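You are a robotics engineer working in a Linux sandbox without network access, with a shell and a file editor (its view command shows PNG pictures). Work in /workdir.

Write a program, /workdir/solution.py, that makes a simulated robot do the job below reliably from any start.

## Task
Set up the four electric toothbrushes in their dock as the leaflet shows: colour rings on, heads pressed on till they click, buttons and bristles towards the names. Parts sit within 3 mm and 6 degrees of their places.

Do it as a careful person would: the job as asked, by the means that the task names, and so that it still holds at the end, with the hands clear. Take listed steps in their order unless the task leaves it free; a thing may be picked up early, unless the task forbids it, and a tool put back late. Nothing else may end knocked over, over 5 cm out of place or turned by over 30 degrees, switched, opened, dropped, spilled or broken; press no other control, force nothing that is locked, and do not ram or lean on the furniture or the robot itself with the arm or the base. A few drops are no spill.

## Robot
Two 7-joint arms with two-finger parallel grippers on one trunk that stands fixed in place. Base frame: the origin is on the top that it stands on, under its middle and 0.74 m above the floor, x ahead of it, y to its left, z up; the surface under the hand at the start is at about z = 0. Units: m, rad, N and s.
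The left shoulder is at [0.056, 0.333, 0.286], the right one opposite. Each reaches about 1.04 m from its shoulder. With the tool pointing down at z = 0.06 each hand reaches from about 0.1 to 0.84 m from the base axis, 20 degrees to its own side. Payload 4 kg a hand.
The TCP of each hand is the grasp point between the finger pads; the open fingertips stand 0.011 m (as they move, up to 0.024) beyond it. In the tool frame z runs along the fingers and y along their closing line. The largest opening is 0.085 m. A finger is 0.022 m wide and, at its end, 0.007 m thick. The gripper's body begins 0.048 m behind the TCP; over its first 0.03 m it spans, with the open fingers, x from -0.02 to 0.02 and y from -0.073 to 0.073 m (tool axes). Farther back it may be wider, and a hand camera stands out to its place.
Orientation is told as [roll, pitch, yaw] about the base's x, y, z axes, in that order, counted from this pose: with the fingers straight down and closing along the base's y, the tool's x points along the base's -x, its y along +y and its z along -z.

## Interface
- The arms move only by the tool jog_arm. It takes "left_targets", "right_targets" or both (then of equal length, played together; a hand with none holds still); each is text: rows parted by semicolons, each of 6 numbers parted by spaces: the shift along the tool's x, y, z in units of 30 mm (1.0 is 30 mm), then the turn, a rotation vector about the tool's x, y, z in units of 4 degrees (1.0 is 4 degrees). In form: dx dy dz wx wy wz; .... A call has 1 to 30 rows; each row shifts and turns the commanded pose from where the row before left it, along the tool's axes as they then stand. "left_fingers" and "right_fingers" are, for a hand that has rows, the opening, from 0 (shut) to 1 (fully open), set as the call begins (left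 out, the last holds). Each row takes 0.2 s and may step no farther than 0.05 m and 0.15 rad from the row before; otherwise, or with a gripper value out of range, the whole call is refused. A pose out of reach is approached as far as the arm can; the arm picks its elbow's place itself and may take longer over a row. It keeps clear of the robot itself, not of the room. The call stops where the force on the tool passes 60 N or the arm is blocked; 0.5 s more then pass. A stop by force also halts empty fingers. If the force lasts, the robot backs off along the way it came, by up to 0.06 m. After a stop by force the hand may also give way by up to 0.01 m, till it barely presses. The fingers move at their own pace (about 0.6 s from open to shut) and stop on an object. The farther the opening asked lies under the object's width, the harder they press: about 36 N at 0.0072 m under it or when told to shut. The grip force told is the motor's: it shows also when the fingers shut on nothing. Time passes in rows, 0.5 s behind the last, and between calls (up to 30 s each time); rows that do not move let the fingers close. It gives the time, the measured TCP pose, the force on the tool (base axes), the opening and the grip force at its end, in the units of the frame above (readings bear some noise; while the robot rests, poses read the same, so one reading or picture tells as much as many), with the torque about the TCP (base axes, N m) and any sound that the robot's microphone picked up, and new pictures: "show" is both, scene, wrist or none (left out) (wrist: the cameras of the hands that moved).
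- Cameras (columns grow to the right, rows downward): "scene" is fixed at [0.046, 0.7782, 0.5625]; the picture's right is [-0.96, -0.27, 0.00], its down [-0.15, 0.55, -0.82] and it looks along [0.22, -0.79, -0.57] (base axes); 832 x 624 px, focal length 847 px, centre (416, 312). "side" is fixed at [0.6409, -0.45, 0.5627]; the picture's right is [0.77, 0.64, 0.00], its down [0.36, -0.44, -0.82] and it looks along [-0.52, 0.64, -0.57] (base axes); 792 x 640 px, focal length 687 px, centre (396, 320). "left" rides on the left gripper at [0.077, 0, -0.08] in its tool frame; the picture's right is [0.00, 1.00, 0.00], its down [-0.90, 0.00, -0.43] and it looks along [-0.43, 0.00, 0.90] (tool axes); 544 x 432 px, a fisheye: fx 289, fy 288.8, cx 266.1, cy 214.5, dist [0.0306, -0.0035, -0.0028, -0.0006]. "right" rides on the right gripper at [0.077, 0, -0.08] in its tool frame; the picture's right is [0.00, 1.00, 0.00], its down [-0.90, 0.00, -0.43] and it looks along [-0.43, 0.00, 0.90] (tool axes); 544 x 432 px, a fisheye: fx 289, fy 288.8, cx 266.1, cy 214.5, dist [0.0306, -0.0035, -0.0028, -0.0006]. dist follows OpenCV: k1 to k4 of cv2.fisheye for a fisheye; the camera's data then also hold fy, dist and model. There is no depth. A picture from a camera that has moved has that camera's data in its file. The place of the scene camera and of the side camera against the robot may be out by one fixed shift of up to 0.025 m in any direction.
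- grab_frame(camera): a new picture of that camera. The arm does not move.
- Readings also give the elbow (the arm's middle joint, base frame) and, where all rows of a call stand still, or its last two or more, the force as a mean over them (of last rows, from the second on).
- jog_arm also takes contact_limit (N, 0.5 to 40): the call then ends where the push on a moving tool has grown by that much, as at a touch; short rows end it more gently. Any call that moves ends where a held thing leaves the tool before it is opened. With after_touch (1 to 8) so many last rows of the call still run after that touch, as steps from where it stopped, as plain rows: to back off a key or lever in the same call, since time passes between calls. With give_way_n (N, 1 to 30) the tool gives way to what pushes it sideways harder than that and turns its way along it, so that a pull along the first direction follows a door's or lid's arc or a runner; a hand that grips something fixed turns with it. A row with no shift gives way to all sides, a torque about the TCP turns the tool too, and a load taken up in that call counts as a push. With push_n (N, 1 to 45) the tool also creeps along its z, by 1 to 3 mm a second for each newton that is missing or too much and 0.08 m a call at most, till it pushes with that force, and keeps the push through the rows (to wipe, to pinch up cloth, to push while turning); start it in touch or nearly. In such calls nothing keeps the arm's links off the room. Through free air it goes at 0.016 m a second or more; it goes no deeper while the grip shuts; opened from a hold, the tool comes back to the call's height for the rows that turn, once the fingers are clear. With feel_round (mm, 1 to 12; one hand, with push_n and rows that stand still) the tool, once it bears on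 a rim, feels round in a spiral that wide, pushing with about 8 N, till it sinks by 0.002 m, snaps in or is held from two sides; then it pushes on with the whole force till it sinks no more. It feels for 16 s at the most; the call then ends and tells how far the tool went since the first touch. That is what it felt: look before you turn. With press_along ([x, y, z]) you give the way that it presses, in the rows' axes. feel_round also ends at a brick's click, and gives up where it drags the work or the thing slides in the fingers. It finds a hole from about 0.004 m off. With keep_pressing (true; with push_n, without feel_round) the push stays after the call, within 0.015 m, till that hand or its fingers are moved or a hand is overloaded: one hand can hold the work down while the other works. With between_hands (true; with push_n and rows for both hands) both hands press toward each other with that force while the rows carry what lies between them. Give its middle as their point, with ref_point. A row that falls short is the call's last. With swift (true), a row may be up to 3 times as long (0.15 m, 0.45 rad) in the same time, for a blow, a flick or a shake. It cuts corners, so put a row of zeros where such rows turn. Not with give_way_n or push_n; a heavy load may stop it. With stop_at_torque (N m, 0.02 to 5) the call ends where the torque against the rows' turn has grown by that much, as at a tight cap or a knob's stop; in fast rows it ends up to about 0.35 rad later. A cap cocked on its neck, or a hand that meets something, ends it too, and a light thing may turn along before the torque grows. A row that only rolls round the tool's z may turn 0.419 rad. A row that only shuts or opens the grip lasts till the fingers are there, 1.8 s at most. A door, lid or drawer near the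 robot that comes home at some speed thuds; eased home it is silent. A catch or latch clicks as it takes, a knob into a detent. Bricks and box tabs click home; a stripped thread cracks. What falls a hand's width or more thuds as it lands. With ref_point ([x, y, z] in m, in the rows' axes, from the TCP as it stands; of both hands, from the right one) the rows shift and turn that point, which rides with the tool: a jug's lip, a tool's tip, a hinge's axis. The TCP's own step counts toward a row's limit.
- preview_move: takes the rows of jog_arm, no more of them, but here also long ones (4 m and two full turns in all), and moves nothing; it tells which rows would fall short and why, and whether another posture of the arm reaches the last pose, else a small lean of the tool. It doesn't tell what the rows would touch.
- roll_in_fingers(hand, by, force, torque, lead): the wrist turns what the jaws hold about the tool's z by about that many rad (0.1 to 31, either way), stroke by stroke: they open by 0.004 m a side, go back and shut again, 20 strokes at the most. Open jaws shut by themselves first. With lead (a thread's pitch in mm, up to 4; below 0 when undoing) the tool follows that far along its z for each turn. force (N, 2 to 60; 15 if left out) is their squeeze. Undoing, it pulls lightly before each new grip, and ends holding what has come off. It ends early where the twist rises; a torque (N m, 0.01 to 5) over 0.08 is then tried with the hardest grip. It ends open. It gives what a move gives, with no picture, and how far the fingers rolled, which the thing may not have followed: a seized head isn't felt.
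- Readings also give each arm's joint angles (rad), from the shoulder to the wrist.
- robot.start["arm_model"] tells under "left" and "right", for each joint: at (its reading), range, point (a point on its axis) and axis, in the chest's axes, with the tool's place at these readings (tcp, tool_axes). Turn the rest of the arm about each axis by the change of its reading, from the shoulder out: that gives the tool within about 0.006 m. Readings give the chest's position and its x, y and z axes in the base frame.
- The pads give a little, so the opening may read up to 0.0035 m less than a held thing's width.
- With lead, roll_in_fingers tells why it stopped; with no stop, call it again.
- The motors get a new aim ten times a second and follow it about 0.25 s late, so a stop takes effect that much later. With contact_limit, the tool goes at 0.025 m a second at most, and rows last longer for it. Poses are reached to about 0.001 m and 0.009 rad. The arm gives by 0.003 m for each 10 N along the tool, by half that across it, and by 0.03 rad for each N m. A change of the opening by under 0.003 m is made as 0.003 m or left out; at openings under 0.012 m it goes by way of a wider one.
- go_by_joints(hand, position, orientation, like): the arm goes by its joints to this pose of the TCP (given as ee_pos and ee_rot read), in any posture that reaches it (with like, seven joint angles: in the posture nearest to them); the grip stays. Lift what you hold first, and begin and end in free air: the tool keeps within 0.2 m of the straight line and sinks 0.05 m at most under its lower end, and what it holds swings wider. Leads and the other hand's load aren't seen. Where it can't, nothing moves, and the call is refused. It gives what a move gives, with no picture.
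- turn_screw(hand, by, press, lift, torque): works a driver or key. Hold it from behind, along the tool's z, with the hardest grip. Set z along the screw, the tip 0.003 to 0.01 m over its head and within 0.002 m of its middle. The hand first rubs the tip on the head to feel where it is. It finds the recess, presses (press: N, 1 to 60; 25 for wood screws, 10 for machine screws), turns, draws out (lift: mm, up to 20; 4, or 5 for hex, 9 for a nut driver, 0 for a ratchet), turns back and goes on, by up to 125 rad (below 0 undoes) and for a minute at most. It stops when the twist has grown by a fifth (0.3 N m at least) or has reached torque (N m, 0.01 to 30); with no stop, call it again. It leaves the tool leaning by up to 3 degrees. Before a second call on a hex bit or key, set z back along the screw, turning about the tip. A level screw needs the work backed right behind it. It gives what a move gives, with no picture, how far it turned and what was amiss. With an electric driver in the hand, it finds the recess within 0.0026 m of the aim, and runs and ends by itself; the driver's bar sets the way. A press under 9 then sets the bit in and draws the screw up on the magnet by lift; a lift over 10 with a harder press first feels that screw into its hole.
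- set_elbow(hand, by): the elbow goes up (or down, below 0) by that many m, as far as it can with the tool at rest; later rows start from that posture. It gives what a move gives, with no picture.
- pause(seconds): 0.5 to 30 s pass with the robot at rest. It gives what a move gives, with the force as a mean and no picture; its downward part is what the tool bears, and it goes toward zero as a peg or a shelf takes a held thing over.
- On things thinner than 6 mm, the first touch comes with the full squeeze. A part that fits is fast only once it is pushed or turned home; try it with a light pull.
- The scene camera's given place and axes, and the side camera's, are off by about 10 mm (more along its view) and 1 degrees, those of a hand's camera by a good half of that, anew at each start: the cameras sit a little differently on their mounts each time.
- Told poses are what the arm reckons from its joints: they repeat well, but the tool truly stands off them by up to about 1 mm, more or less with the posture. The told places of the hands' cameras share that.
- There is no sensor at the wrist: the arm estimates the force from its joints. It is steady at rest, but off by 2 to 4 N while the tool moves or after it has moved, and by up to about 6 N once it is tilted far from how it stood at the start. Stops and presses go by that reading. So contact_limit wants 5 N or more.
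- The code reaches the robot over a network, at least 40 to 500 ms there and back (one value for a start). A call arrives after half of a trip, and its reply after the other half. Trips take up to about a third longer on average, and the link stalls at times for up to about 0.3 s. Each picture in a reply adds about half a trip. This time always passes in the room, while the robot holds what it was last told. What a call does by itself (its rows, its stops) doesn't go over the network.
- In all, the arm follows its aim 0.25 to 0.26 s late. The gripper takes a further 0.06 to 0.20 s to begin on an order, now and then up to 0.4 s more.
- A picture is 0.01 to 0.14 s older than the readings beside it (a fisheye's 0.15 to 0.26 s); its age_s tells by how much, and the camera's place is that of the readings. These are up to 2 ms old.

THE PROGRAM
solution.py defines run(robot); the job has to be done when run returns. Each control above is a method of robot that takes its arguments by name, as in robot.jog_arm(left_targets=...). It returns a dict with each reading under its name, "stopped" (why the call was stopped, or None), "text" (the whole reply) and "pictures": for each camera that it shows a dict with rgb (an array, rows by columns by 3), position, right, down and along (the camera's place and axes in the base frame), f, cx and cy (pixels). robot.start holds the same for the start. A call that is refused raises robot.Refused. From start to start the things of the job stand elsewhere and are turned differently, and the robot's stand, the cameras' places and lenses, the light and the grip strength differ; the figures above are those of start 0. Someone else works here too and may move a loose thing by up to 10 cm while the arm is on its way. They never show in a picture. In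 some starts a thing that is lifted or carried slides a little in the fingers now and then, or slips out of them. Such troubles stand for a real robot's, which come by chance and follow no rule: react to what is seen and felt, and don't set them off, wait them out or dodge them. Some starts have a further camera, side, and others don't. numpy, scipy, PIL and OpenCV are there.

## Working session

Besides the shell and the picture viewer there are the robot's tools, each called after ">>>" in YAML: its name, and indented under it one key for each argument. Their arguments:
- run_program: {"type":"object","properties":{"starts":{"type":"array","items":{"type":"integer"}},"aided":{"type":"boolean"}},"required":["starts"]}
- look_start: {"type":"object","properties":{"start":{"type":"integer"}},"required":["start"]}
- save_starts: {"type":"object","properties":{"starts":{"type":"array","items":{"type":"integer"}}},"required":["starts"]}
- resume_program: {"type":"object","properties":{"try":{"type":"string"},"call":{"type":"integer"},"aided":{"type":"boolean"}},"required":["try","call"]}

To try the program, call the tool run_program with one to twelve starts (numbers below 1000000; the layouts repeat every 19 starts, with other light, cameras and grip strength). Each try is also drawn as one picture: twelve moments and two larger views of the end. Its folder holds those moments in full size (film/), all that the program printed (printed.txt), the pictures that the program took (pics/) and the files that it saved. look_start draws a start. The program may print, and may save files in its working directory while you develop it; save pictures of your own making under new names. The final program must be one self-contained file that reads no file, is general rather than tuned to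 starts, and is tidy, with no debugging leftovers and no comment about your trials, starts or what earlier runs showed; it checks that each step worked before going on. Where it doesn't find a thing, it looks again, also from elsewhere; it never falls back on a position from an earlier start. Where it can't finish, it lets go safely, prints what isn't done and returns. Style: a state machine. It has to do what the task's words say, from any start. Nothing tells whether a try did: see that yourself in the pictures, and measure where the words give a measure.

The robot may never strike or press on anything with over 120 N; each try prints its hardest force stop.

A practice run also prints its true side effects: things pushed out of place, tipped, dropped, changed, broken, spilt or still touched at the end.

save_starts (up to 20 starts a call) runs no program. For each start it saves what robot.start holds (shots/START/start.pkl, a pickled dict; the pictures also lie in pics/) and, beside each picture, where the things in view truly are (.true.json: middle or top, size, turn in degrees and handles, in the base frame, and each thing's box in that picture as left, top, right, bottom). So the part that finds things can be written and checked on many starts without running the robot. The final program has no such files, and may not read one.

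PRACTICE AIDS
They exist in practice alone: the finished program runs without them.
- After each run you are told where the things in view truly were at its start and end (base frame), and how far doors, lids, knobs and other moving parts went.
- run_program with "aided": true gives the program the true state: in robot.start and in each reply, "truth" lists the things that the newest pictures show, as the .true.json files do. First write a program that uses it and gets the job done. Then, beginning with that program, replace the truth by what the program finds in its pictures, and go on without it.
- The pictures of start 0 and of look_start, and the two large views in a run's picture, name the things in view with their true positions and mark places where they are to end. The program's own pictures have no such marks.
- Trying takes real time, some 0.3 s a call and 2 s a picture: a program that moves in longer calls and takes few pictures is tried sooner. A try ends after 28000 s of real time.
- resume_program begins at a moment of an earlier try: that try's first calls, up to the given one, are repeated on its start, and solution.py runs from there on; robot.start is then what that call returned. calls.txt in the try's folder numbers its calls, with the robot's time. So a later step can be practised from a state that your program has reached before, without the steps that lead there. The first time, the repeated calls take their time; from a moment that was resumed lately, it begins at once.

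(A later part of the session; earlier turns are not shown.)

```bash
cd /workdir; cat src/a_head.py src/b_kin.py src/c_hand.py
```

```text
"""Sets up four electric toothbrushes in their dock: handles, then colour rings, then heads.

Lengths are in metres, angles in radians, poses are (position, axes) in the base frame.
A part's z runs up its axis from its foot; its front (button, bristles, names) faces its -y.
"""
import copy
import math
from enum import Enum

import cv2
import numpy as np
from scipy import ndimage
from scipy.spatial.transform import Rotation

# ---------------------------------------------------------------- the product, as on the leaflet

BRUSHES = (("black", "red"), ("white", "purple"), ("pink", "yellow"), ("green", "blue"))

DOCK_HALF = (0.1275, 0.045)
DOCK_TOP, RIM_TOP = 0.020, 0.034
SOCKETS = np.array([[(k - 1.5) * 0.06, 0.008, DOCK_TOP] for k in range(4)])
DOTS = SOCKETS + [-0.014, -0.036, 0.0]
HOLDER_HALF = (0.085, 0.025)
HOLDER_TOP = 0.012
PEGS = np.array([[(k - 1.5) * 0.04, 0.0, HOLDER_TOP] for k in range(4)])
LEAFLET_HALF, LEAFLET_DEPTH, LEAFLET_TOP = 0.21, 0.155, 0.265

SHOULDER, NECK_TOP, SHAFT_TOP = 0.140, 0.148, 0.170
PANEL_FOOT, PANEL_TOP, PANEL_ANGLE = 0.029, 0.101, 0.663
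BUTTON, BUTTON_RADIUS = np.array([0.0, -0.0145, 0.088]), 0.0049
RING_HEIGHT, RING_OUTER, RING_INNER = 0.008, 0.0084, 0.0063
HEAD_LENGTH, DISC_AT, DISC_RADIUS = 0.077, 0.070, 0.007
HANDLE_PROFILE = ((0.0, 0.0135), (0.110, 0.0135), (0.126, 0.0125), (SHOULDER, 0.009))
HEAD_PROFILE = ((0.0, 0.007), (0.020, 0.0065), (0.050, 0.0036), (0.063, 0.0036))

# ---------------------------------------------------------------- geometry

UP = np.array([0.0, 0.0, 1.0])
FRONT = np.array([0.0, -1.0, 0.0])
WORKPLACE = np.array([0.3, 0.0, 0.0])
TOOL_DOWN = np.diag([-1.0, 1.0, -1.0])


def turn(vector):
    """Rotation matrices for rotation vectors."""
    vector = np.asarray(vector, float)
    return Rotation.from_rotvec(vector.reshape(-1, 3)).as_matrix().reshape(vector.shape[:-1] + (3, 3))


def turn_of(matrix):
    """Rotation vectors for rotation matrices."""
    return Rotation.from_matrix(matrix.reshape(-1, 3, 3)).as_rotvec().reshape(matrix.shape[:-1])


def about_y(angle):
    return turn(np.multiply.outer(angle, [0.0, 1.0, 0.0]))


def about_z(angle):
    return turn(np.multiply.outer(angle, UP))


def tool_axes(yaw, pitch):
    """The tool pointing down, its fingers swung ahead by pitch, then turned by yaw."""
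    return about_z(yaw) @ about_y(-np.asarray(pitch)) @ TOOL_DOWN


def apply(matrix, vector):
    return (matrix @ np.asarray(vector)[..., None])[..., 0]


def inverse(matrix):
    return np.swapaxes(matrix, -1, -2)


def compose(pose, local):
    """A pose that is given in another pose's frame."""
    return pose[0] + apply(pose[1], local[0]), pose[1] @ local[1]


def undo(pose):
    return -apply(inverse(pose[1]), pose[0]), inverse(pose[1])


def raised(pose, height):
    return pose[0] + height * UP, pose[1]


def length(vector):
    return np.linalg.norm(vector, axis=-1)


def unit(vector):
    return vector / (length(vector)[..., None] + 1e-12)


def wrap(angle):
    return (angle + math.pi) % (2 * math.pi) - math.pi


def yaw_of(axes):
    return math.atan2(axes[1, 0] - axes[0, 1], axes[0, 0] + axes[1, 1])


def frame_along(way):
    """Axes whose z points that way, and whose x is level."""
    level = unit(np.cross(UP, way) + [1e-7, 0, 0])
    return np.stack([level, np.cross(way, level), way], -1)


def grid(*ranges):
    """Every combination of the values, one per row."""
    return np.stack(np.meshgrid(*ranges, indexing="ij"), -1).reshape(-1, len(ranges))


def circle(count):
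    angle = np.arange(count) * 2 * math.pi / count
    return np.stack([np.cos(angle), np.sin(angle), np.zeros(count)], -1)


class Trouble(Exception):
    """A step that did not work out."""


# ---------------------------------------------------------------- kinematics and clearance

FINGERTIP, OPEN_TIP = 0.024, np.array([0.0, 0.0, 0.011])
OPEN = 0.085
JOINT_MARGIN = 0.28
CRUISE, LEAST_RISE = 0.21, 0.095
CAMERA_PLACE = np.array([0.077, 0.0, -0.08])
CAMERA_AXES = about_y(-0.4442) @ about_z(math.pi / 2)


def hand_spheres(opening):
    """The gripper as spheres (x, y, z, radius) in the tool's frame, safety margins included."""
    half = opening / 2
    finger = [(x, half + 0.004, 0.020, 0.0055) for x in (-0.007, 0.007)]
    finger += [(x, half + 0.0075, z, 0.010) for x in (-0.004, 0.004) for z in (0.010, 0.0, -0.010)]
    finger += [(x, half + y, -0.023, 0.013) for x in (-0.006, 0.006) for y in (0.010, 0.027)]
    finger += [(0.0, half + 0.029 + (0.033 - half) * s, -0.030 - 0.038 * s, 0.014) for s in (0.2, 0.6, 1.0)]
    finger += [(x, half / 2 + 0.010, -0.040, 0.014) for x in (-0.010, 0.010)]
    finger += [(0.0, 0.042, -0.080, 0.020), (0.0, 0.018, -0.067, 0.026), (0.066, 0.022, -0.148, 0.034)]
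    body = [(0.0, 0.0, -z, 0.050) for z in (0.115, 0.15, 0.19, 0.23, 0.27)]
    body += [(-0.040, 0.0, -0.098, 0.034), (0.083, 0.0, -0.093, 0.029)]
    return np.array(finger + [(x, -y, z, r) for x, y, z, r in finger] + body)


def hand_boxes(opening):
    """What the hand's camera sees of the gripper, as boxes (middle, half size) in the tool's frame."""
    half = opening / 2
    tip = FINGERTIP - 0.057 + math.sqrt(0.057 ** 2 - (half - 0.005) ** 2)
    finger = [((0, half + 0.004, tip - 0.019), (0.0118, 0.0045, 0.0198)),
              ((0, half + 0.012, tip - 0.032), (0.0118, 0.005, 0.016)),
              ((0, half + 0.021, tip - 0.064), (0.019, 0.017, 0.027)),
              ((0, 0.035, -0.097), (0.021, 0.036, 0.04))]
    return [(np.array(middle) * (1, side, 1), size) for middle, size in finger for side in (1, -1)]


def from_segment(points, start, end):
    along = end - start
    share = np.clip(((points - start) * along).sum(-1) / (along * along).sum(-1), 0, 1)
    return length(points - start - share[..., None] * along)


class Space:
    """Solid things: what an arm has to keep clear of, and what a camera cannot see through."""

    def __init__(self, *others):
        self.capsules = [capsule for other in others for capsule in other.capsules]
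        self.boxes = [box for other in others for box in other.boxes]
        self.fields = [field for other in others for field in other.fields]

    def add_capsule(self, start, end, radius):
        self.capsules.append([*start, *end, radius])

    def add_box(self, middle, axes, half):
        self.boxes.append((np.asarray(middle), axes, np.asarray(half)))

    def distance(self, points):
        flat = points.reshape(-1, 3)
        parts = [self._distance(flat[i:i + 8000]) for i in range(0, len(flat), 8000)]
        return np.concatenate(parts + [[]]).reshape(points.shape[:-1])

    def _distance(self, points):
        table = np.array(self.capsules)
        start, along, radius = table[:, :3], table[:, 3:6] - table[:, :3], table[:, 6]
        way = unit(along)
        ahead = points @ way.T - (start * way).sum(1)
        share = np.clip(ahead, 0, length(along))
        square = (points ** 2).sum(1)[:, None] - 2 * points @ start.T + (start ** 2).sum(1)
        nearest = (np.sqrt(np.abs(square - share * (2 * ahead - share))) - radius).min(1)
        for middle, axes, half in self.boxes:
            beyond = np.abs((points - middle) @ axes) - half
            nearest = np.minimum(nearest, length(np.maximum(beyond, 0)) + np.minimum(beyond.max(1), 0))
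        for field in self.fields:
            nearest = np.minimum(nearest, field(points))
        return nearest

    def depth(self, eye, rays):
        """How far the eye sees along each ray."""
        depth = np.full(len(rays), np.inf)
        for *ends, radius in self.capsules:
            start, end = np.reshape(ends, (2, 3))
            way = unit(end - start)
            slant = rays @ way
            share = ((eye - start) @ way - slant * (rays @ (eye - start))) / (1.000001 - slant ** 2)
            nearest = start + np.clip(share, 0, length(end - start))[:, None] * way - eye
            ahead = (nearest * rays).sum(1)
            inside = radius ** 2 + ahead ** 2 - (nearest ** 2).sum(1)
            depth = np.where((inside > 0) & (ahead > 0), np.minimum(depth, ahead - np.sqrt(np.abs(inside))), depth)
        for middle, axes, half in self.boxes:
            shares = (np.array([-half, half])[:, None] - (eye - middle) @ axes) / (rays @ axes + 1e-12)
            enters, leaves = shares.min(0).max(1), shares.max(0).min(1)
            depth = np.where((enters < leaves) & (leaves > 0), np.minimum(depth, enters), depth)
        return depth

    def hides(self, eye, points):
        return self.depth(eye, unit(points - eye)) < length(points - eye)

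    def hand_room(self, position, axes, spheres):
        """Least clearance of the hand at each pose; the fingertips may come down to the table."""
        centres = position[..., None, :] + spheres[:, :3] @ inverse(axes)
        over_table = np.where(spheres[:, 2] > -0.015, 1.0, centres[..., 2])
        return (np.minimum(self.distance(centres), over_table) - spheres[:, 3]).min(-1)


class Chain:
    """The seven joints of one arm; every method takes many postures at once."""

    def __init__(self, start, side):
        model = start["arm_model"][side]
        origin, chest = np.array(start["chest position"]), np.array(start["chest axes"]).T
        self.rest = np.array(model["at"])
        self.low, self.high = np.array(model["range"]).T
        self.points = np.array(model["point"]) @ chest.T + origin
        self.axes = unit(np.array(model["axis"]) @ chest.T)
        self.tcp = chest @ model["tcp"] + origin
        self.tool = turn(turn_of(chest @ np.array(model["tool_axes"]).T))
        self.cross = np.array([np.cross(np.eye(3), axis) for axis in self.axes])
        tip, self.straight_tool, points, axes = self.forward(np.zeros(7))
        self.signs = np.sign(axes[np.arange(7), [2, 1, 2, 1, 2, 1, 2]])
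        self.foot = np.append(points[0, :2], 0.0)
        self.shoulder = self.foot + UP * points[1, 2]
        self.upper, self.fore, self.hand = np.diff([*points[[1, 3, 5], 2], tip[2]])

    def forward(self, joints):
        """The tool's position and axes, and the joints' points and axes."""
        change = np.asarray(joints) - self.rest
        rotation = np.broadcast_to(np.eye(3), change.shape[:-1] + (3, 3))
        shift = np.zeros(change.shape[:-1] + (3,))
        points, axes = [], []
        for i, cross in enumerate(self.cross):
            points.append(rotation @ self.points[i] + shift)
            axes.append(rotation @ self.axes[i])
            angle = change[..., i, None, None]
            rotation = rotation @ (np.eye(3) + np.sin(angle) * cross + (1 - np.cos(angle)) * (cross @ cross))
            shift = points[-1] - rotation @ self.points[i]
        return rotation @ self.tcp + shift, rotation @ self.tool, np.stack(points, -2), np.stack(axes, -2)

    def follow(self, joints, position, axes, rounds=2):
        """The postures reached on going to nearby poses with the least joint motion, and the miss."""
        for _ in range(rounds):
            tip, tool, points, pins = self.forward(joints)
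            twist = np.cross(inverse(tool), inverse(axes)).sum(-2) / 2
            miss = np.concatenate([position - tip, twist], -1)
            columns = np.concatenate([np.cross(pins, tip[..., None, :] - points), pins], -1)
            pull = np.linalg.solve(inverse(columns) @ columns + 1e-5 * np.eye(6), miss[..., None])
            joints = joints + np.clip((columns @ pull)[..., 0], -0.5, 0.5)
        return joints, length(miss)

    def slack(self, joints):
        """Distance from the ends of the joints' ranges, past the margin."""
        return np.minimum(joints - self.low, self.high - joints).min(-1) - JOINT_MARGIN

    def postures(self, position, axes):
        """Elbow-up postures for poses, and for each the number of its pose."""
        swivels = np.radians([-75, -50, -25, 0, 25, 50, 75])
        index, swivel, flip_shoulder, flip_wrist = grid(np.arange(len(position)), swivels, [1, -1], [1, -1]).T
        index = index.astype(int)
        reach = position[index] - self.hand * axes[index, :, 2] - self.shoulder
        span, way = length(reach), unit(reach)
        cosine = np.clip((span ** 2 + self.upper ** 2 - self.fore ** 2) / (2 * span * self.upper), -1, 1)
        aside = unit(np.cross(UP, way))
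        bulge = np.cos(swivel)[:, None] * np.cross(way, aside) + np.sin(swivel)[:, None] * aside
        upper = cosine[:, None] * way + np.sqrt(1 - cosine ** 2)[:, None] * bulge
        hinge = np.cross(bulge, way)
        bend = np.arccos(np.clip((unit(reach - self.upper * upper) * upper).sum(-1), -1, 1))
        frame = np.stack([np.cross(hinge, upper), hinge, upper], -1)
        wrist = inverse(frame @ about_y(bend)) @ axes[index] @ self.straight_tool.T
        joints = np.column_stack([self._angles(frame, flip_shoulder), bend, self._angles(wrist, flip_wrist)])
        joints *= self.signs
        keep = self.slack(joints) > -0.03
        joints, miss = self.follow(joints[keep], position[index[keep]], axes[index[keep]], 3)
        good = (miss < 1e-3) & (self.slack(joints) > 0)
        return joints[good], index[keep][good]

    @staticmethod
    def _angles(matrix, flip):
        """The turns about z, y and z that make up the matrices."""
        return np.column_stack([np.arctan2(flip * matrix[:, 1, 2], flip * matrix[:, 0, 2]),
                                flip * np.arccos(np.clip(matrix[:, 2, 2], -1, 1)),
                                np.arctan2(flip * matrix[:, 2, 1], -flip * matrix[:, 2, 0])])

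    def links(self, joints):
        """The arm in one posture as capsules (start, end, radius)."""
        tip, tool, points, pins = self.forward(joints)
        return [(self.foot, self.shoulder, 0.048),
                (self.shoulder - 0.012 * pins[1], self.shoulder + 0.012 * pins[1], 0.048),
                (points[1], points[3], 0.047), (points[3], points[5], 0.055),
                (points[5], tip - 0.1 * tool[:, 2], 0.05),
                (tip - 0.14 * tool[:, 2] + 0.02 * tool[:, 0], tip - 0.05 * tool[:, 2], 0.085)]

    def arm_room(self, joints, space):
        """Least clearance of the links from the space, and of the hand from its own arm."""
        tip, tool, points, _ = self.forward(joints)
        shoulder, elbow, wrist = (points[..., i, None, :] for i in (1, 3, 5))
        centres = np.concatenate([shoulder + (elbow - shoulder) * np.linspace(0.3, 1, 5)[:, None],
                                  elbow + (wrist - elbow) * np.linspace(0.25, 1, 4)[:, None]], -2)
        radii = np.array([0.075, 0.075, 0.075, 0.075, 0.09, 0.07, 0.065, 0.065, 0.08])
        outside = (np.minimum(space.distance(centres), centres[..., 2] - 0.02) - radii).min(-1)
        hand = np.array([[0, 0, 0.0], [0, 0, -0.06], [0.05, 0, -0.12], [0, 0, -0.14], [0, 0, -0.22]])
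        hand = tip[..., None, :] + hand @ inverse(tool)
        own = np.minimum(from_segment(hand, self.foot, self.shoulder), from_segment(hand, shoulder, elbow))
        return np.minimum(outside, (own - [0.095, 0.135, 0.12, 0.115, 0.115]).min(-1))

    def room(self, joints, space, spheres):
        tip, tool, _, _ = self.forward(joints)
        return np.minimum(self.arm_room(joints, space), space.hand_room(tip, tool, spheres))

    def stations(self, position, axes, rise, space, spheres):
        """For each pose, the cost of working there and the best posture at the top of the way down to it.

        The hand comes straight down by rise. Poses that cannot be served cost infinitely much.
        """
        rise = np.broadcast_to(rise, len(position))
        costs, tops = np.full(len(position), np.inf), np.zeros((len(position), 7))
        shares = np.linspace(0, 1, int(rise.max() / 0.012) + 1)
        room = space.hand_room(position, axes, spheres)
        open_ = np.flatnonzero(room > 0)
        column = position[open_] + (shares[:, None] * rise[open_])[..., None] * UP
        room[open_] = space.hand_room(column, axes[open_], spheres).min(0)
        open_ = np.flatnonzero(room > 0)
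        if not len(open_):
            return costs, tops
        joints, index = self.postures(position[open_], axes[open_])
        index = open_[index]
        slack, arm = np.full(len(index), np.inf), np.full(len(index), np.inf)
        for share in np.linspace(0, 1, math.ceil(rise.max() / 0.06) + 1):
            joints, miss = self.follow(joints, position[index] + np.outer(share * rise[index], UP), axes[index])
            slack = np.minimum(slack, self.slack(joints))
            arm = np.minimum(arm, self.arm_room(joints, space))
            keep = (slack > 0) & (arm > 0) & (miss < 0.02)
            joints, index, slack, arm = joints[keep], index[keep], slack[keep], arm[keep]
        elbow = self.forward(joints)[2][:, 3, 2]
        cost = (2.5 * np.exp(-room[index] / 0.006) + 1.5 * np.exp(-arm / 0.025) + np.exp(-slack / 0.15)
                + 2.0 * np.maximum(0.6 - elbow, 0) + 0.25 * (np.abs(joints[:, 2]) + np.abs(joints[:, 4])))
        for i in np.argsort(-cost):
            costs[index[i]], tops[index[i]] = cost[i], joints[i]
        return costs, tops

    def route(self, start, goal, space, spheres):
        """Postures from start to goal that are joined by clear straight lines in joint space."""
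        need = min(0.008, self.room(np.array([start, goal]), space, spheres).min() - 0.003)

        def clear(a, b):
            line = np.linspace(a, b, int(np.abs(b - a).max() / 0.05) + 2)
            return all(self.room(part, space, spheres).min() > need for part in (line[::5], line))

        if clear(start, goal):
            return [start, goal]
        rng = np.random.default_rng(0)
        vias = start + rng.uniform(0, 1, (1500, 1)) * (goal - start)
        vias += rng.normal(size=vias.shape) * rng.uniform(0.1, 0.9, (len(vias), 1))
        vias = np.concatenate([vias] + [self._raised(end) for end in (start, goal)])
        vias = vias[self.slack(vias) > -0.15]
        vias = vias[self.room(vias, space, spheres) > 0.015]
        vias = vias[np.argsort(length(vias - start) + length(vias - goal))]
        from_start, to_goal = [], []
        for via in vias[:250]:
            first, second = clear(start, via), clear(via, goal)
            if first and second:
                return [start, via, goal]
            from_start += [via] * first
            to_goal += [via] * second
        for a in from_start[:15]:
            for b in to_goal[:15]:
                if clear(a, b):
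                    return [start, a, b, goal]
        raise Trouble("no clear way for the arm")

    def _raised(self, joints):
        """Postures with the tool straight above where it is in the given one."""
        tip, tool, _, _ = self.forward(joints)
        found = [joints]
        for height in (0.04, 0.08, 0.12, 0.16):
            found.append(self.follow(found[-1], tip + height * UP, tool)[0])
        return np.array(found[1:])

# ---------------------------------------------------------------- motion

class Hand:
    """One arm with its gripper and camera."""

    def __init__(self, robot, side):
        self.robot, self.side = robot, side
        self.chain = Chain(robot.start, side)
        self.inward = -1 if side == "left" else 1
        self.rest = np.array([0.3 * self.inward, -0.4, 0, 0.4, 0, 1.6, 0]) * self.chain.signs
        self.resting = False
        self.mount = np.zeros(3), np.eye(3)
        self.table_tint = np.array([0.31, -0.29, 4.6])
        self.offsets = []
        self.note(robot.start)
        self.aim = self.pose

    def note(self, reply):
        """Takes in the readings of a reply; poses are told in the frame that the camera's place is told in."""
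        read = {key[len(self.side) + 1:]: value for key, value in reply.items() if key.startswith(self.side + "_")}
        self.joints = np.array(read["joint angles"])
        self.opening = read["width"]
        self.force = np.array(read.get("mean force", read["force"]))
        self.clicked = any(line.startswith("heard") and ("snap" in line or "click" in line)
                           for line in reply.get("text", "").splitlines())
        position = np.array(read["ee_pos"])
        axes = Rotation.from_euler("xyz", read["ee_rot"]).as_matrix() @ TOOL_DOWN
        picture = reply.get("pictures", {}).get(self.side)
        if picture is not None:
            self.view = View(picture, self)
            seen_position, seen_axes = self.view.tool
            self.offsets.append([*(seen_position - position), *turn_of(seen_axes @ axes.T)])
        offset = np.median(self.offsets[-9:], 0) if self.offsets else np.zeros(6)
        self.pose = position + offset[:3], turn(offset[3:]) @ axes

    def _rows(self, pose, step):
        start, start_axes = self.aim
        shift, spin = pose[0] - start, turn_of(start_axes.T @ pose[1])
        count = max(1, math.ceil(length(shift) / step), math.ceil(length(spin) / min(0.14, 6 * step)))
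        return [[*shift @ start_axes @ turn(spin * i / count) / count / 0.03, *np.degrees(spin / count) / 4]
                for i in range(count)]

    def _targets(self, rows):
        return {self.side + "_targets": "; ".join(" ".join(f"{value:.5f}" for value in row) for row in rows)}

    def _call(self, control, **arguments):
        """Tells whether the call ended at a touch that it was to stop at; any other stop is trouble."""
        try:
            reply = control(**arguments)
        except self.robot.Refused as refusal:
            raise Trouble(f"a move was refused: {refusal}") from None
        self.note(reply)
        stopped = reply["stopped"]
        if stopped:
            self.aim = self.pose
            if not ("contact_limit" in arguments and "asked" in stopped):
                raise Trouble(stopped)
        return bool(stopped)

    def can_reach(self, pose):
        return "fall short" not in self.robot.preview_move(**self._targets(self._rows(pose, 0.045)))["text"]

    def glide(self, pose, step=0.035, touch=None, look=False):
        """Goes straight to a pose. With touch, ends at that force and tells whether it did."""
        rows = self._rows(pose, step) + [[0] * 6] * (3 if look else 0)
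        for i in range(0, len(rows), 30):
            options = {"contact_limit": touch} if touch else {}
            if look and i + 30 >= len(rows):
                options["show"] = "wrist"
            if self._call(self.robot.jog_arm, **self._targets(rows[i:i + 30]), **options):
                return True
        astray = length(self.pose[0] - pose[0]) > 0.002 or length(turn_of(self.pose[1].T @ pose[1])) > 0.02
        self.aim = self.pose if astray else pose
        return False

    def wait(self):
        self._call(self.robot.jog_arm, **self._targets([[0] * 6] * 3))

    def look(self):
        self._call(self.robot.jog_arm, **self._targets([[0] * 6] * 2), show="wrist")

    def fingers(self, opening):
        self._call(self.robot.jog_arm, **self._targets([[0] * 6]), **{self.side + "_fingers": opening / OPEN})

    def open_wide(self):
        if self.opening < OPEN - 0.001:
            self.fingers(OPEN)

    def push_home(self, floor, force):
        """Pushes straight down in small steps, up to that force or down to that height; tells whether it clicked."""
        start, unloaded = self.pose[0], self.force[2]
        clicked = self.clicked
        while not clicked and self.force[2] - unloaded < force and self.pose[0][2] > floor:
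            drift = (self.pose[0] - start) * (1, 1, 0)
            goal = self.aim[0] - 0.6 * drift - 0.002 * UP, self.aim[1]
            self._call(self.robot.jog_arm, **self._targets(self._rows(goal, 0.001) + [[0] * 6] * 2))
            self.aim, clicked = goal, self.clicked
        eased = raised(self.aim, 0.0003 * max(self.force[2] - unloaded, 0))
        self._call(self.robot.jog_arm, **self._targets(self._rows(eased, 0.004)))
        self.aim = eased
        return clicked

    def travel(self, goal, space, spheres):
        """Goes to a posture by a clear way that keeps as high over the table as its ends allow."""
        tips, tools, _, _ = self.chain.forward(np.array([self.joints, goal]))
        lowest = (tips[:, 2:] + tools[:, 2] @ spheres[:, :3].T - spheres[:, 3]).min()
        space = Space(space)
        space.add_box(np.zeros(3), np.eye(3), (2, 2, min(lowest - 0.015, CRUISE - 0.025)))
        stops = self.chain.route(self.joints, goal, space, spheres)
        self.resting = False
        for start, end in zip(stops, stops[1:]):
            for joints in self._legs(start, end):
                position, axes, _, _ = self.chain.forward(joints)
                angles = Rotation.from_matrix(axes @ TOOL_DOWN).as_euler("xyz")
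                self._call(self.robot.go_by_joints, hand=self.side, position=position.tolist(),
                           orientation=angles.tolist(), like=joints.tolist())
                self.aim = self.pose
        self.resting = goal is self.rest

    def _legs(self, start, end):
        """Cuts a line in joint space into legs along which the tool goes nearly straight."""
        tips = self.chain.forward(np.linspace(start, end, 13))[0]
        sags = min(tips[0, 2], tips[-1, 2]) - tips[:, 2].min() > 0.02
        if length(tips - np.linspace(tips[0], tips[-1], 13)).max() < 0.1 and not sags:
            return [end]
        return self._legs(start, (start + end) / 2) + self._legs((start + end) / 2, end)
```

```bash
cd /workdir; cat src/d_view.py src/e_fit.py
```

```text
# ---------------------------------------------------------------- pictures

# Each colour as its hue, the leeway in hue (both in degrees), and its ranges of saturation and lightness.
COLOURS = {
    "table": (-38, 15, 0.19, 0.65, -1.4, 1.0),
    "wood": (-72, 24, 0.11, 0.45, 0.25, 9),
    "white": (0, 999, -1, 0.19, 0.10, 9),
    "black": (0, 999, -1, 0.24, -9, -0.1),
    "pink": (20, 18, 0.16, 9, -0.6, 9),
    "green": (-138, 28, 0.22, 9, -1.0, 9),
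    "red": (-10, 14, 0.48, 9, -1.4, 0.7),
    "purple": (50, 20, 0.24, 9, -1.0, 0.9),
    "yellow": (-77, 17, 0.36, 9, -0.9, 1.0),
    "blue": (120, 26, 0.16, 9, -1.0, 0.75),
    "bristle": (158, 22, 0.17, 9, -0.9, 9),
}
# Weights under which the change in tint from a handle's body to its grey panel sums to more than 1.
PANEL_STEPS = {"black": (0, 0, 2.4), "white": (0, 0, -5.9), "pink": (-7.8, -2.9, 0), "green": (5.3, 4.8, 0)}
TABLE_TINT = np.array([0.27, -0.21, 0.0])


def ramp(value, width):
    return np.clip(0.5 + value / width, 0, 1)


class View:
    """One picture of a hand's camera, with the place that it was taken from."""

    def __init__(self, picture, hand):
        self.hand = hand
        self.rgb = np.asarray(picture["rgb"])
        self.opening = hand.opening
        self.focal = np.array([picture["f"], picture.get("fy", picture["f"])])
        self.centre = np.array([picture["cx"], picture["cy"]])
        self.bend = np.append(np.asarray(picture["dist"], float)[::-1], 1.0)
        axes = turn(turn_of(np.array([picture["right"], picture["down"], picture["along"]]).T @ CAMERA_AXES.T))
        self.tool = picture["position"] - axes @ CAMERA_PLACE, axes
        self.size = np.array(self.rgb.shape[1::-1])
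        self.light = cv2.GaussianBlur((self.rgb / np.float32(255)) ** 2.2, (0, 0), 0.7)
        self.gripper = Space()
        for middle, half in hand_boxes(hand.opening):
            self.gripper.add_box(self.tool[0] + axes @ middle, axes, half)
        self.lattice = grid(np.arange(0.0, self.size[1], 4), np.arange(0.0, self.size[0], 4))[:, ::-1]
        self.screens = self.depth = self.tones = None

    @property
    def place(self):
        shift, spin = self.hand.mount
        return self.tool[0] + self.tool[1] @ (OPEN_TIP + shift + spin @ (CAMERA_PLACE - OPEN_TIP))

    @property
    def axes(self):
        return self.tool[1] @ self.hand.mount[1] @ CAMERA_AXES

    def project(self, points):
        local = (points - self.place) @ self.axes
        aside = length(local[..., :2]) + 1e-12
        angle = np.minimum(np.arctan2(aside, local[..., 2]), 1.6)
        return self.centre + self.focal * local[..., :2] * (angle * np.polyval(self.bend, angle ** 2) / aside)[..., None]

    def rays(self, pixels):
        flat = (pixels - self.centre) / self.focal
        angle = bent = length(flat) + 1e-12
        for _ in range(5):
            angle = bent / np.polyval(self.bend, angle ** 2)
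        local = np.concatenate([flat * (np.sin(angle) / bent)[..., None], np.cos(angle)[..., None]], -1)
        return local @ self.axes.T

    def shows(self, pixels, margin):
        within = (pixels > margin).all(-1) & (pixels < self.size - 1 - margin).all(-1)
        return within & (length((pixels - self.centre) / self.focal) < 1.08)

    def on_level(self, pixels, height):
        """Where the pixels' rays meet the level plane at that height."""
        rays = self.rays(pixels)
        return self.place + rays * ((height - self.place[2]) / np.minimum(rays[..., 2:], -0.02))

    @staticmethod
    def sample(image, pixels):
        """The image's values at the pixels, zero outside of it."""
        flat = pixels.reshape(-1, 2).astype(np.float32)
        padded = np.concatenate([flat, np.zeros((1024 - len(flat) % 1024, 2), np.float32)]).reshape(-1, 1024, 2)
        values = cv2.remap(image, padded, None, cv2.INTER_LINEAR).reshape((-1,) + image.shape[2:])
        return values[:len(flat)].reshape(pixels.shape[:-1] + image.shape[2:])

    def screen(self, space):
        """Notes what stands in the camera's way, besides its own gripper."""
        depth = Space(space, self.gripper).depth(self.place, self.rays(self.lattice))
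        depth = np.where(self.shows(self.lattice, -1), np.minimum(depth, 3.0), 0).astype(np.float32)
        self.depth = cv2.erode(depth.reshape(math.ceil(self.size[1] / 4), -1), np.ones((3, 3)))
        self.screens = space
        if self.tones is None:
            self.tones = self._tones()

    def past(self, space):
        """The same picture, with more things in the camera's way."""
        view = copy.copy(self)
        view.screen(Space(self.screens, space))
        return view

    def _tones(self):
        """Red and blue against green, and lightness, with the table as the reference for the light's cast and strength.

        Highlights are bleached, and have less of the cast.
        """
        logs = np.log(cv2.GaussianBlur(self.rgb.astype(np.float32), (0, 0), 0.7) + 8)
        tint = np.dstack([logs[..., 0] - logs[..., 1], logs[..., 2] - logs[..., 1], logs.mean(-1)])
        spots = self.on_level(self.lattice, 0.0)
        values = tint[::4, ::4].reshape(-1, 3)[self.sees(spots) & (length(spots - WORKPLACE) < 0.45)]
        brown = values[(values[:, 0] > 0.17) & (values[:, 1] < -0.1) & (np.abs(values[:, :2].sum(1)) < 0.22)]
        if len(brown) > 300:
            self.hand.table_tint = np.median(brown, 0)
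        unbleached = np.where([True, True, False], np.clip(2 * (5.55 - tint[..., 2:]), 0, 1), 1)
        return (tint - unbleached * (self.hand.table_tint - TABLE_TINT)).astype(np.float32)

    def sees(self, points):
        return self.sample(self.depth, self.project(points) / 4) > length(points - self.place)

    def tints(self, points):
        return self.sample(self.tones, self.project(points))

    def likeness(self, points, colour):
        """How well the picture has that colour at the points, from 0 to 1."""
        hue, leeway, palest, fullest, darkest, lightest = COLOURS[colour]
        red, blue, light = np.moveaxis(self.tints(points), -1, 0)
        saturation = np.hypot(red, blue)
        off = np.abs(np.degrees(wrap(np.arctan2(blue, red) - math.radians(hue))))
        return (ramp(leeway - off, 8) * ramp(saturation - palest, 0.08) * ramp(fullest - saturation, 0.08)
                * ramp(light - darkest, 0.3) * ramp(lightest - light, 0.3))


# ---------------------------------------------------------------- fitting shapes to edges
#
# An outline is a table with one row per edge point, in the thing's own frame: the point, the direction
# across the edge as seen from the eye, and the shade (1: darker outside, -1: brighter outside, 0: either).

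def crease(eye, points, along, outward, shade):
    """The outline of an edge that is fixed on the thing."""
    across = unit(np.cross(along, points - eye))
    across *= np.sign((across * outward).sum(-1))[:, None]
    return np.column_stack([points, across, np.full(len(points), shade)])


def rim(eye, middle, radius, shade=0, count=32, facing=UP):
    """The edge round a cylinder's end, as far as the cylinder itself does not hide it."""
    spokes = circle(count) @ frame_along(facing).T
    points = middle + radius * spokes
    seen = (((eye - points) * spokes).sum(-1) > 0) | ((eye - middle) @ facing > 0)
    return crease(eye, points, np.cross(facing, spokes), spokes, shade)[seen]


def line(eye, start, end, outward, shade=0, count=20):
    return crease(eye, np.linspace(start, end, count), np.subtract(end, start), outward, shade)


def flanks(eye, profile, heights, shade=0):
    """The silhouette of a turned body whose profile is given as rows of height and radius."""
    levels, radii = np.transpose(profile)
    radius = np.interp(heights, levels, radii)
    slope = (np.interp(heights + 0.001, levels, radii) - np.interp(heights - 0.001, levels, radii)) / 0.002
    cosine = (radius + slope * (eye[2] - heights)) / max(length(eye[:2]), 1e-6)
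    seen = np.abs(cosine) < 0.97
    angle = math.atan2(eye[1], eye[0]) + np.outer([1, -1], np.arccos(cosine[seen])).ravel()
    radius, slope, heights = (np.tile(values[seen], 2) for values in (radius, slope, heights))
    across = unit(np.column_stack([np.cos(angle), np.sin(angle), -slope]))
    return np.column_stack([radius * np.cos(angle), radius * np.sin(angle), heights, across, np.full(len(angle), shade)])


class Edges:
    """The edges that one picture shows near a thing's outline."""

    def __init__(self, view, outline, pose, reach, cover):
        position, axes = pose
        table = outline((view.place - position) @ axes)
        points, across = position + table[:, :3] @ axes.T, table[:, 3:6] @ axes.T
        pixels = view.project(points)
        seen = view.shows(pixels, 4)
        if outline is not finger_outline:
            seen &= ~view.gripper.hides(view.place, points + 0.001 * across)
        if cover:
            seen &= ~cover.hides(view.place, points)
        points, across, pixels, shade = points[seen], across[seen], pixels[seen], table[seen, 6]
        normal = (view.project(points + 1e-4 * across) - pixels) / 1e-4
        self.view, self.points, self.pixels, self.normal = view, points, pixels, unit(normal)
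        self.gain = across * length(normal)[:, None]
        self.offset, self.strength = self._search(shade, reach)
        self.found = self.strength > 0.45

    def _search(self, shade, reach):
        steps = np.arange(-reach - 1, reach + 1.01, 0.25)
        colours = self.view.sample(self.view.light, self.pixels[:, None] + self.normal[:, None] * steps[:, None])
        fall = colours[:, :-4] - colours[:, 4:]
        strength = np.where(shade[:, None] == 0, length(fall), shade[:, None] * fall.sum(-1) / math.sqrt(3))
        left, middle, right, steps = strength[:, :-2], strength[:, 1:-1], strength[:, 2:], steps[3:-3]
        peaks = np.where((middle >= left) & (middle > right), middle, 0) * 7 / (colours[:, 3:-3].mean(-1) + 0.004) ** 0.75
        best = (np.sqrt(np.abs(peaks)) * np.sign(peaks) * np.exp(-0.5 * (steps / reach) ** 2)).argmax(1)
        left, middle, right, peak = (values[np.arange(len(best)), best] for values in (left, middle, right, peaks))
        return steps[best] + 0.125 * (left - right) / np.minimum(left - 2 * middle + right, -1e-6), peak

    def pose_columns(self, pivot, frame):
        """How the outline moves in the picture as the thing shifts and turns along the frame's axes."""
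        return np.column_stack([self.gain @ frame, np.cross(self.points - pivot, self.gain) @ frame])


def solve(columns, offsets, spread, gone, scale):
    """The robust least squares step, under a prior of that spread from which the estimate has gone so far."""
    step = np.zeros(len(spread))
    for width in (4 * scale, 2 * scale, scale, scale, scale):
        weight = 1 / (1 + ((offsets - columns @ step) / width) ** 2) ** 2
        information = columns.T @ (columns * weight[:, None]) + np.diag(spread ** -2.0)
        step = np.linalg.solve(information, columns.T @ (weight * offsets) - gone / spread ** 2)
    return step, information


class Fit:
    """A thing's pose, refined on the edges in some pictures.

    spread tells how far the first guess may be off: shifts and turns along the frame's axes, about the pivot.
    """

    def __init__(self, outline, pose, views, spread, reach=4.0, cover=None, frame=np.eye(3), pivot=None):
        position, axes = pose
        pivot = position if pivot is None else pivot
        gone = np.zeros(6)
        self.pose = pose
        for reach in np.geomspace(reach, 1.5, 5):
            edges = [Edges(view, outline, self.pose, reach, cover) for view in views]
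            found = np.concatenate([e.found for e in edges])
            columns = np.concatenate([e.pose_columns(pivot + frame @ gone[:3], frame) for e in edges])
            offsets = np.concatenate([e.offset for e in edges])
            step, information = solve(columns[found], offsets[found], np.array(spread), gone, 0.4 * reach)
            gone += step
            spin = turn(frame @ gone[3:])
            self.pose = pivot + frame @ gone[:3] + spin @ (position - pivot), spin @ axes
        self.agrees = found & (np.abs(offsets - columns @ step) < 0.8)
        self.count = int(self.agrees.sum())
        self.strength = np.sqrt(np.concatenate([e.strength for e in edges])[self.agrees]).sum()
        self.shown = len(found)
        self.support = self.count / max(self.shown, 1)
        self.doubt = np.sqrt(np.diag(np.linalg.inv(information)))
        self.edges, self.change = edges, gone


def sight_fingers(views):
    """Finds how a camera is shifted on its hand, from where its pictures show the open fingertips."""
    view = copy.copy(views[0])
    view.light = np.median([each.light for each in views], 0)
    tips, axes = compose(view.tool, (OPEN_TIP, np.eye(3)))
    guesses = grid([-0.005, 0, 0.005], [-0.005, 0, 0.005], [0])
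    fits = [Fit(finger_outline, (view.tool[0] + axes @ guess, axes), [view], (0.008,) * 3 + (0.012,) * 3, 9, None,
                axes, tips + axes @ guess) for guess in guesses]
    best = np.argmax([fit.strength for fit in fits])
    view.hand.mount = view.hand.mount[0] - guesses[best] - fits[best].change[:3], view.hand.mount[1]


def calibrate(views, outline, pose, reach):
    """Finds how the cameras are turned about the fingertips, and the pose of a thing that they show on the table."""
    hands = list({view.hand.side: view.hand for view in views}.values())
    spread = np.array([0.02, 0.02, 0.0005, 0.001, 0.001, 0.1] + [0.012] * 3 * len(hands))
    for reach in np.geomspace(reach, 1.5, 7):
        columns, offsets = [], []
        for view in views:
            edges = Edges(view, outline, pose, reach, None)
            mount = -edges.pose_columns(*compose(view.tool, (OPEN_TIP, np.eye(3))))[:, 3:]
            block = [edges.pose_columns(pose[0], np.eye(3))] + [mount * (hand is view.hand) for hand in hands]
            columns.append(np.hstack(block)[edges.found])
            offsets.append(edges.offset[edges.found])
        gone = np.concatenate([[0, 0, pose[0][2], *turn_of(pose[1] @ about_z(-yaw_of(pose[1])))[:2], 0]]
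                              + [turn_of(hand.mount[1]) for hand in hands])
        step, _ = solve(np.concatenate(columns) / 3, np.concatenate(offsets) / 3, spread, gone, 0.4 * reach / 3)
        pose = pose[0] + step[:3], turn(step[3:6]) @ pose[1]
        for hand, change in zip(hands, step[6:].reshape(-1, 3)):
            hand.mount = hand.mount[0], turn(change) @ hand.mount[1]
    return pose


def finger_outline(eye):
    """The end and the far side of each open finger's pad."""
    corners = [np.array([-0.0114, side * 0.043, 0.0105]) for side in (1, -1)]
    return np.concatenate([line(eye, corner + (0.004, 0, 0), corner + (0.017, 0, 0), UP, -1, 10) for corner in corners]
                          + [line(eye, corner - 0.005 * UP, corner - 0.02 * UP, (-1, 0, 0), -1, 10) for corner in corners])


def dock_outline(eye):
    parts = [rim(eye, dot, 0.0047, count=12) for dot in DOTS]
    for top in SOCKETS + UP * (RIM_TOP - DOCK_TOP):
        parts += [rim(eye, top, 0.0186, 1), rim(eye, top, 0.0142, -1)]
    return np.concatenate(parts)


def slab_outline(eye, half, corner, height, shade=1):
    """The silhouette of a flat block with rounded corners."""
    spokes = np.concatenate([circle(24), np.repeat(circle(4), 14, 0)]).round(9)
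    slide = np.where(spokes == 0, np.append(np.zeros(24), np.tile(np.linspace(-1, 1, 14), 4))[:, None], np.sign(spokes))
    points = slide * [half[0] - corner, half[1] - corner, 0] + corner * spokes
    points[:, 2] = np.where(((eye - points) * spokes).sum(-1) > 0, 0.3 * height, 0.9 * height)
    return crease(eye, points, np.cross(UP, spokes), spokes, shade)


def dock_body_outline(eye):
    return slab_outline(eye, DOCK_HALF, 0.027, DOCK_TOP)


def handle_outline(eye):
    return np.concatenate([flanks(eye, HANDLE_PROFILE, np.arange(0.006, 0.137, 0.004)),
                           flanks(eye, ((0, 0.002), (1, 0.002)), np.linspace(0.155, 0.167, 6)),
                           rim(eye, UP * 0.001, 0.0133, facing=-UP),
                           rim(eye, UP * SHOULDER, 0.009, count=24),
                           rim(eye, UP * NECK_TOP, 0.0046, count=12)])


def panel_outline(eye):
    """The edges of the grey panel and the button on a handle's front."""
    spokes = apply(about_z(np.linspace(-PANEL_ANGLE, PANEL_ANGLE, 8)), FRONT)
    around = np.cross(UP, spokes)
    heights = np.linspace(PANEL_FOOT + 0.004, PANEL_TOP - 0.004, 14)
    edges = [crease(eye, 0.0136 * spokes[i] + np.outer(heights, UP), UP, around[i], 0) for i in (0, -1)]
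    edges += [crease(eye, 0.0136 * spokes[1:-1] + UP * z, around[1:-1], UP, 0) for z in (PANEL_FOOT, PANEL_TOP)]
    table = np.concatenate(edges + [rim(eye, BUTTON, BUTTON_RADIUS, count=10, facing=FRONT)])
    sight = eye - table[:, :3]
    ahead = (unit(table[:, :2]) * sight[:, :2]).sum(1)
    return table[(ahead > 0.2 * length(sight)) & (ahead > np.sqrt(0.7 * length(sight)) * length(sight[:, :2]))]


def ring_outline(eye):
    """A ring's silhouette and the edge of its hole; from near by, the edges that its bright top has as well."""
    spokes = circle(28)
    near = spokes @ eye > RING_OUTER

    def edge(radius, height, where, shade=0):
        return crease(eye, radius * spokes + height * UP, np.cross(UP, spokes), spokes, shade)[where]

    edges = [edge(RING_OUTER, RING_HEIGHT, ~near), edge(RING_INNER, RING_HEIGHT, near), edge(RING_OUTER, 0, near),
             edge(RING_INNER, RING_HEIGHT, ~near, -1),
             flanks(eye, ((0, RING_OUTER), (1, RING_OUTER)), np.linspace(0.002, 0.006, 3))]
    if length(eye) < 0.16:
        through = length(RING_INNER * spokes[:, :2] + eye[:2] * RING_HEIGHT / eye[2]) < RING_INNER - 0.001
        edges += [edge(RING_OUTER, RING_HEIGHT, spokes @ eye > 0.6 * length(eye[:2]), 1), edge(RING_INNER, 0, through)]
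    return np.concatenate(edges)


def head_outline(eye):
    disc = UP * DISC_AT
    return np.concatenate([flanks(eye, HEAD_PROFILE, np.arange(0.002, 0.056, 0.003)),
                           rim(eye, UP * 0.0005, 0.007, facing=-UP),
                           rim(eye, disc - 0.003 * FRONT, 0.0062, count=20, facing=-FRONT),
                           rim(eye, disc + 0.0035 * FRONT, DISC_RADIUS, count=20, facing=FRONT),
                           rim(eye, disc + 0.011 * FRONT, 0.006, count=20, facing=FRONT)])


def holder_outline(eye):
    return slab_outline(eye, HOLDER_HALF, 0.018, HOLDER_TOP)


def leaflet_outline(eye):
    """The leaflet's frame lies in the middle of its lower edge."""
    slope = np.array([0, LEAFLET_DEPTH, LEAFLET_TOP])
    corner = np.array([LEAFLET_HALF, 0, 0.002])
    sides = [line(eye, corner * (side, 1, 1), corner * (side, 1, 1) + 0.5 * slope, (side, 0, 0), 1) for side in (1, -1)]
    return np.concatenate(sides + [line(eye, corner * (-1, 1, 1), corner, FRONT, 1, count=40)])
```

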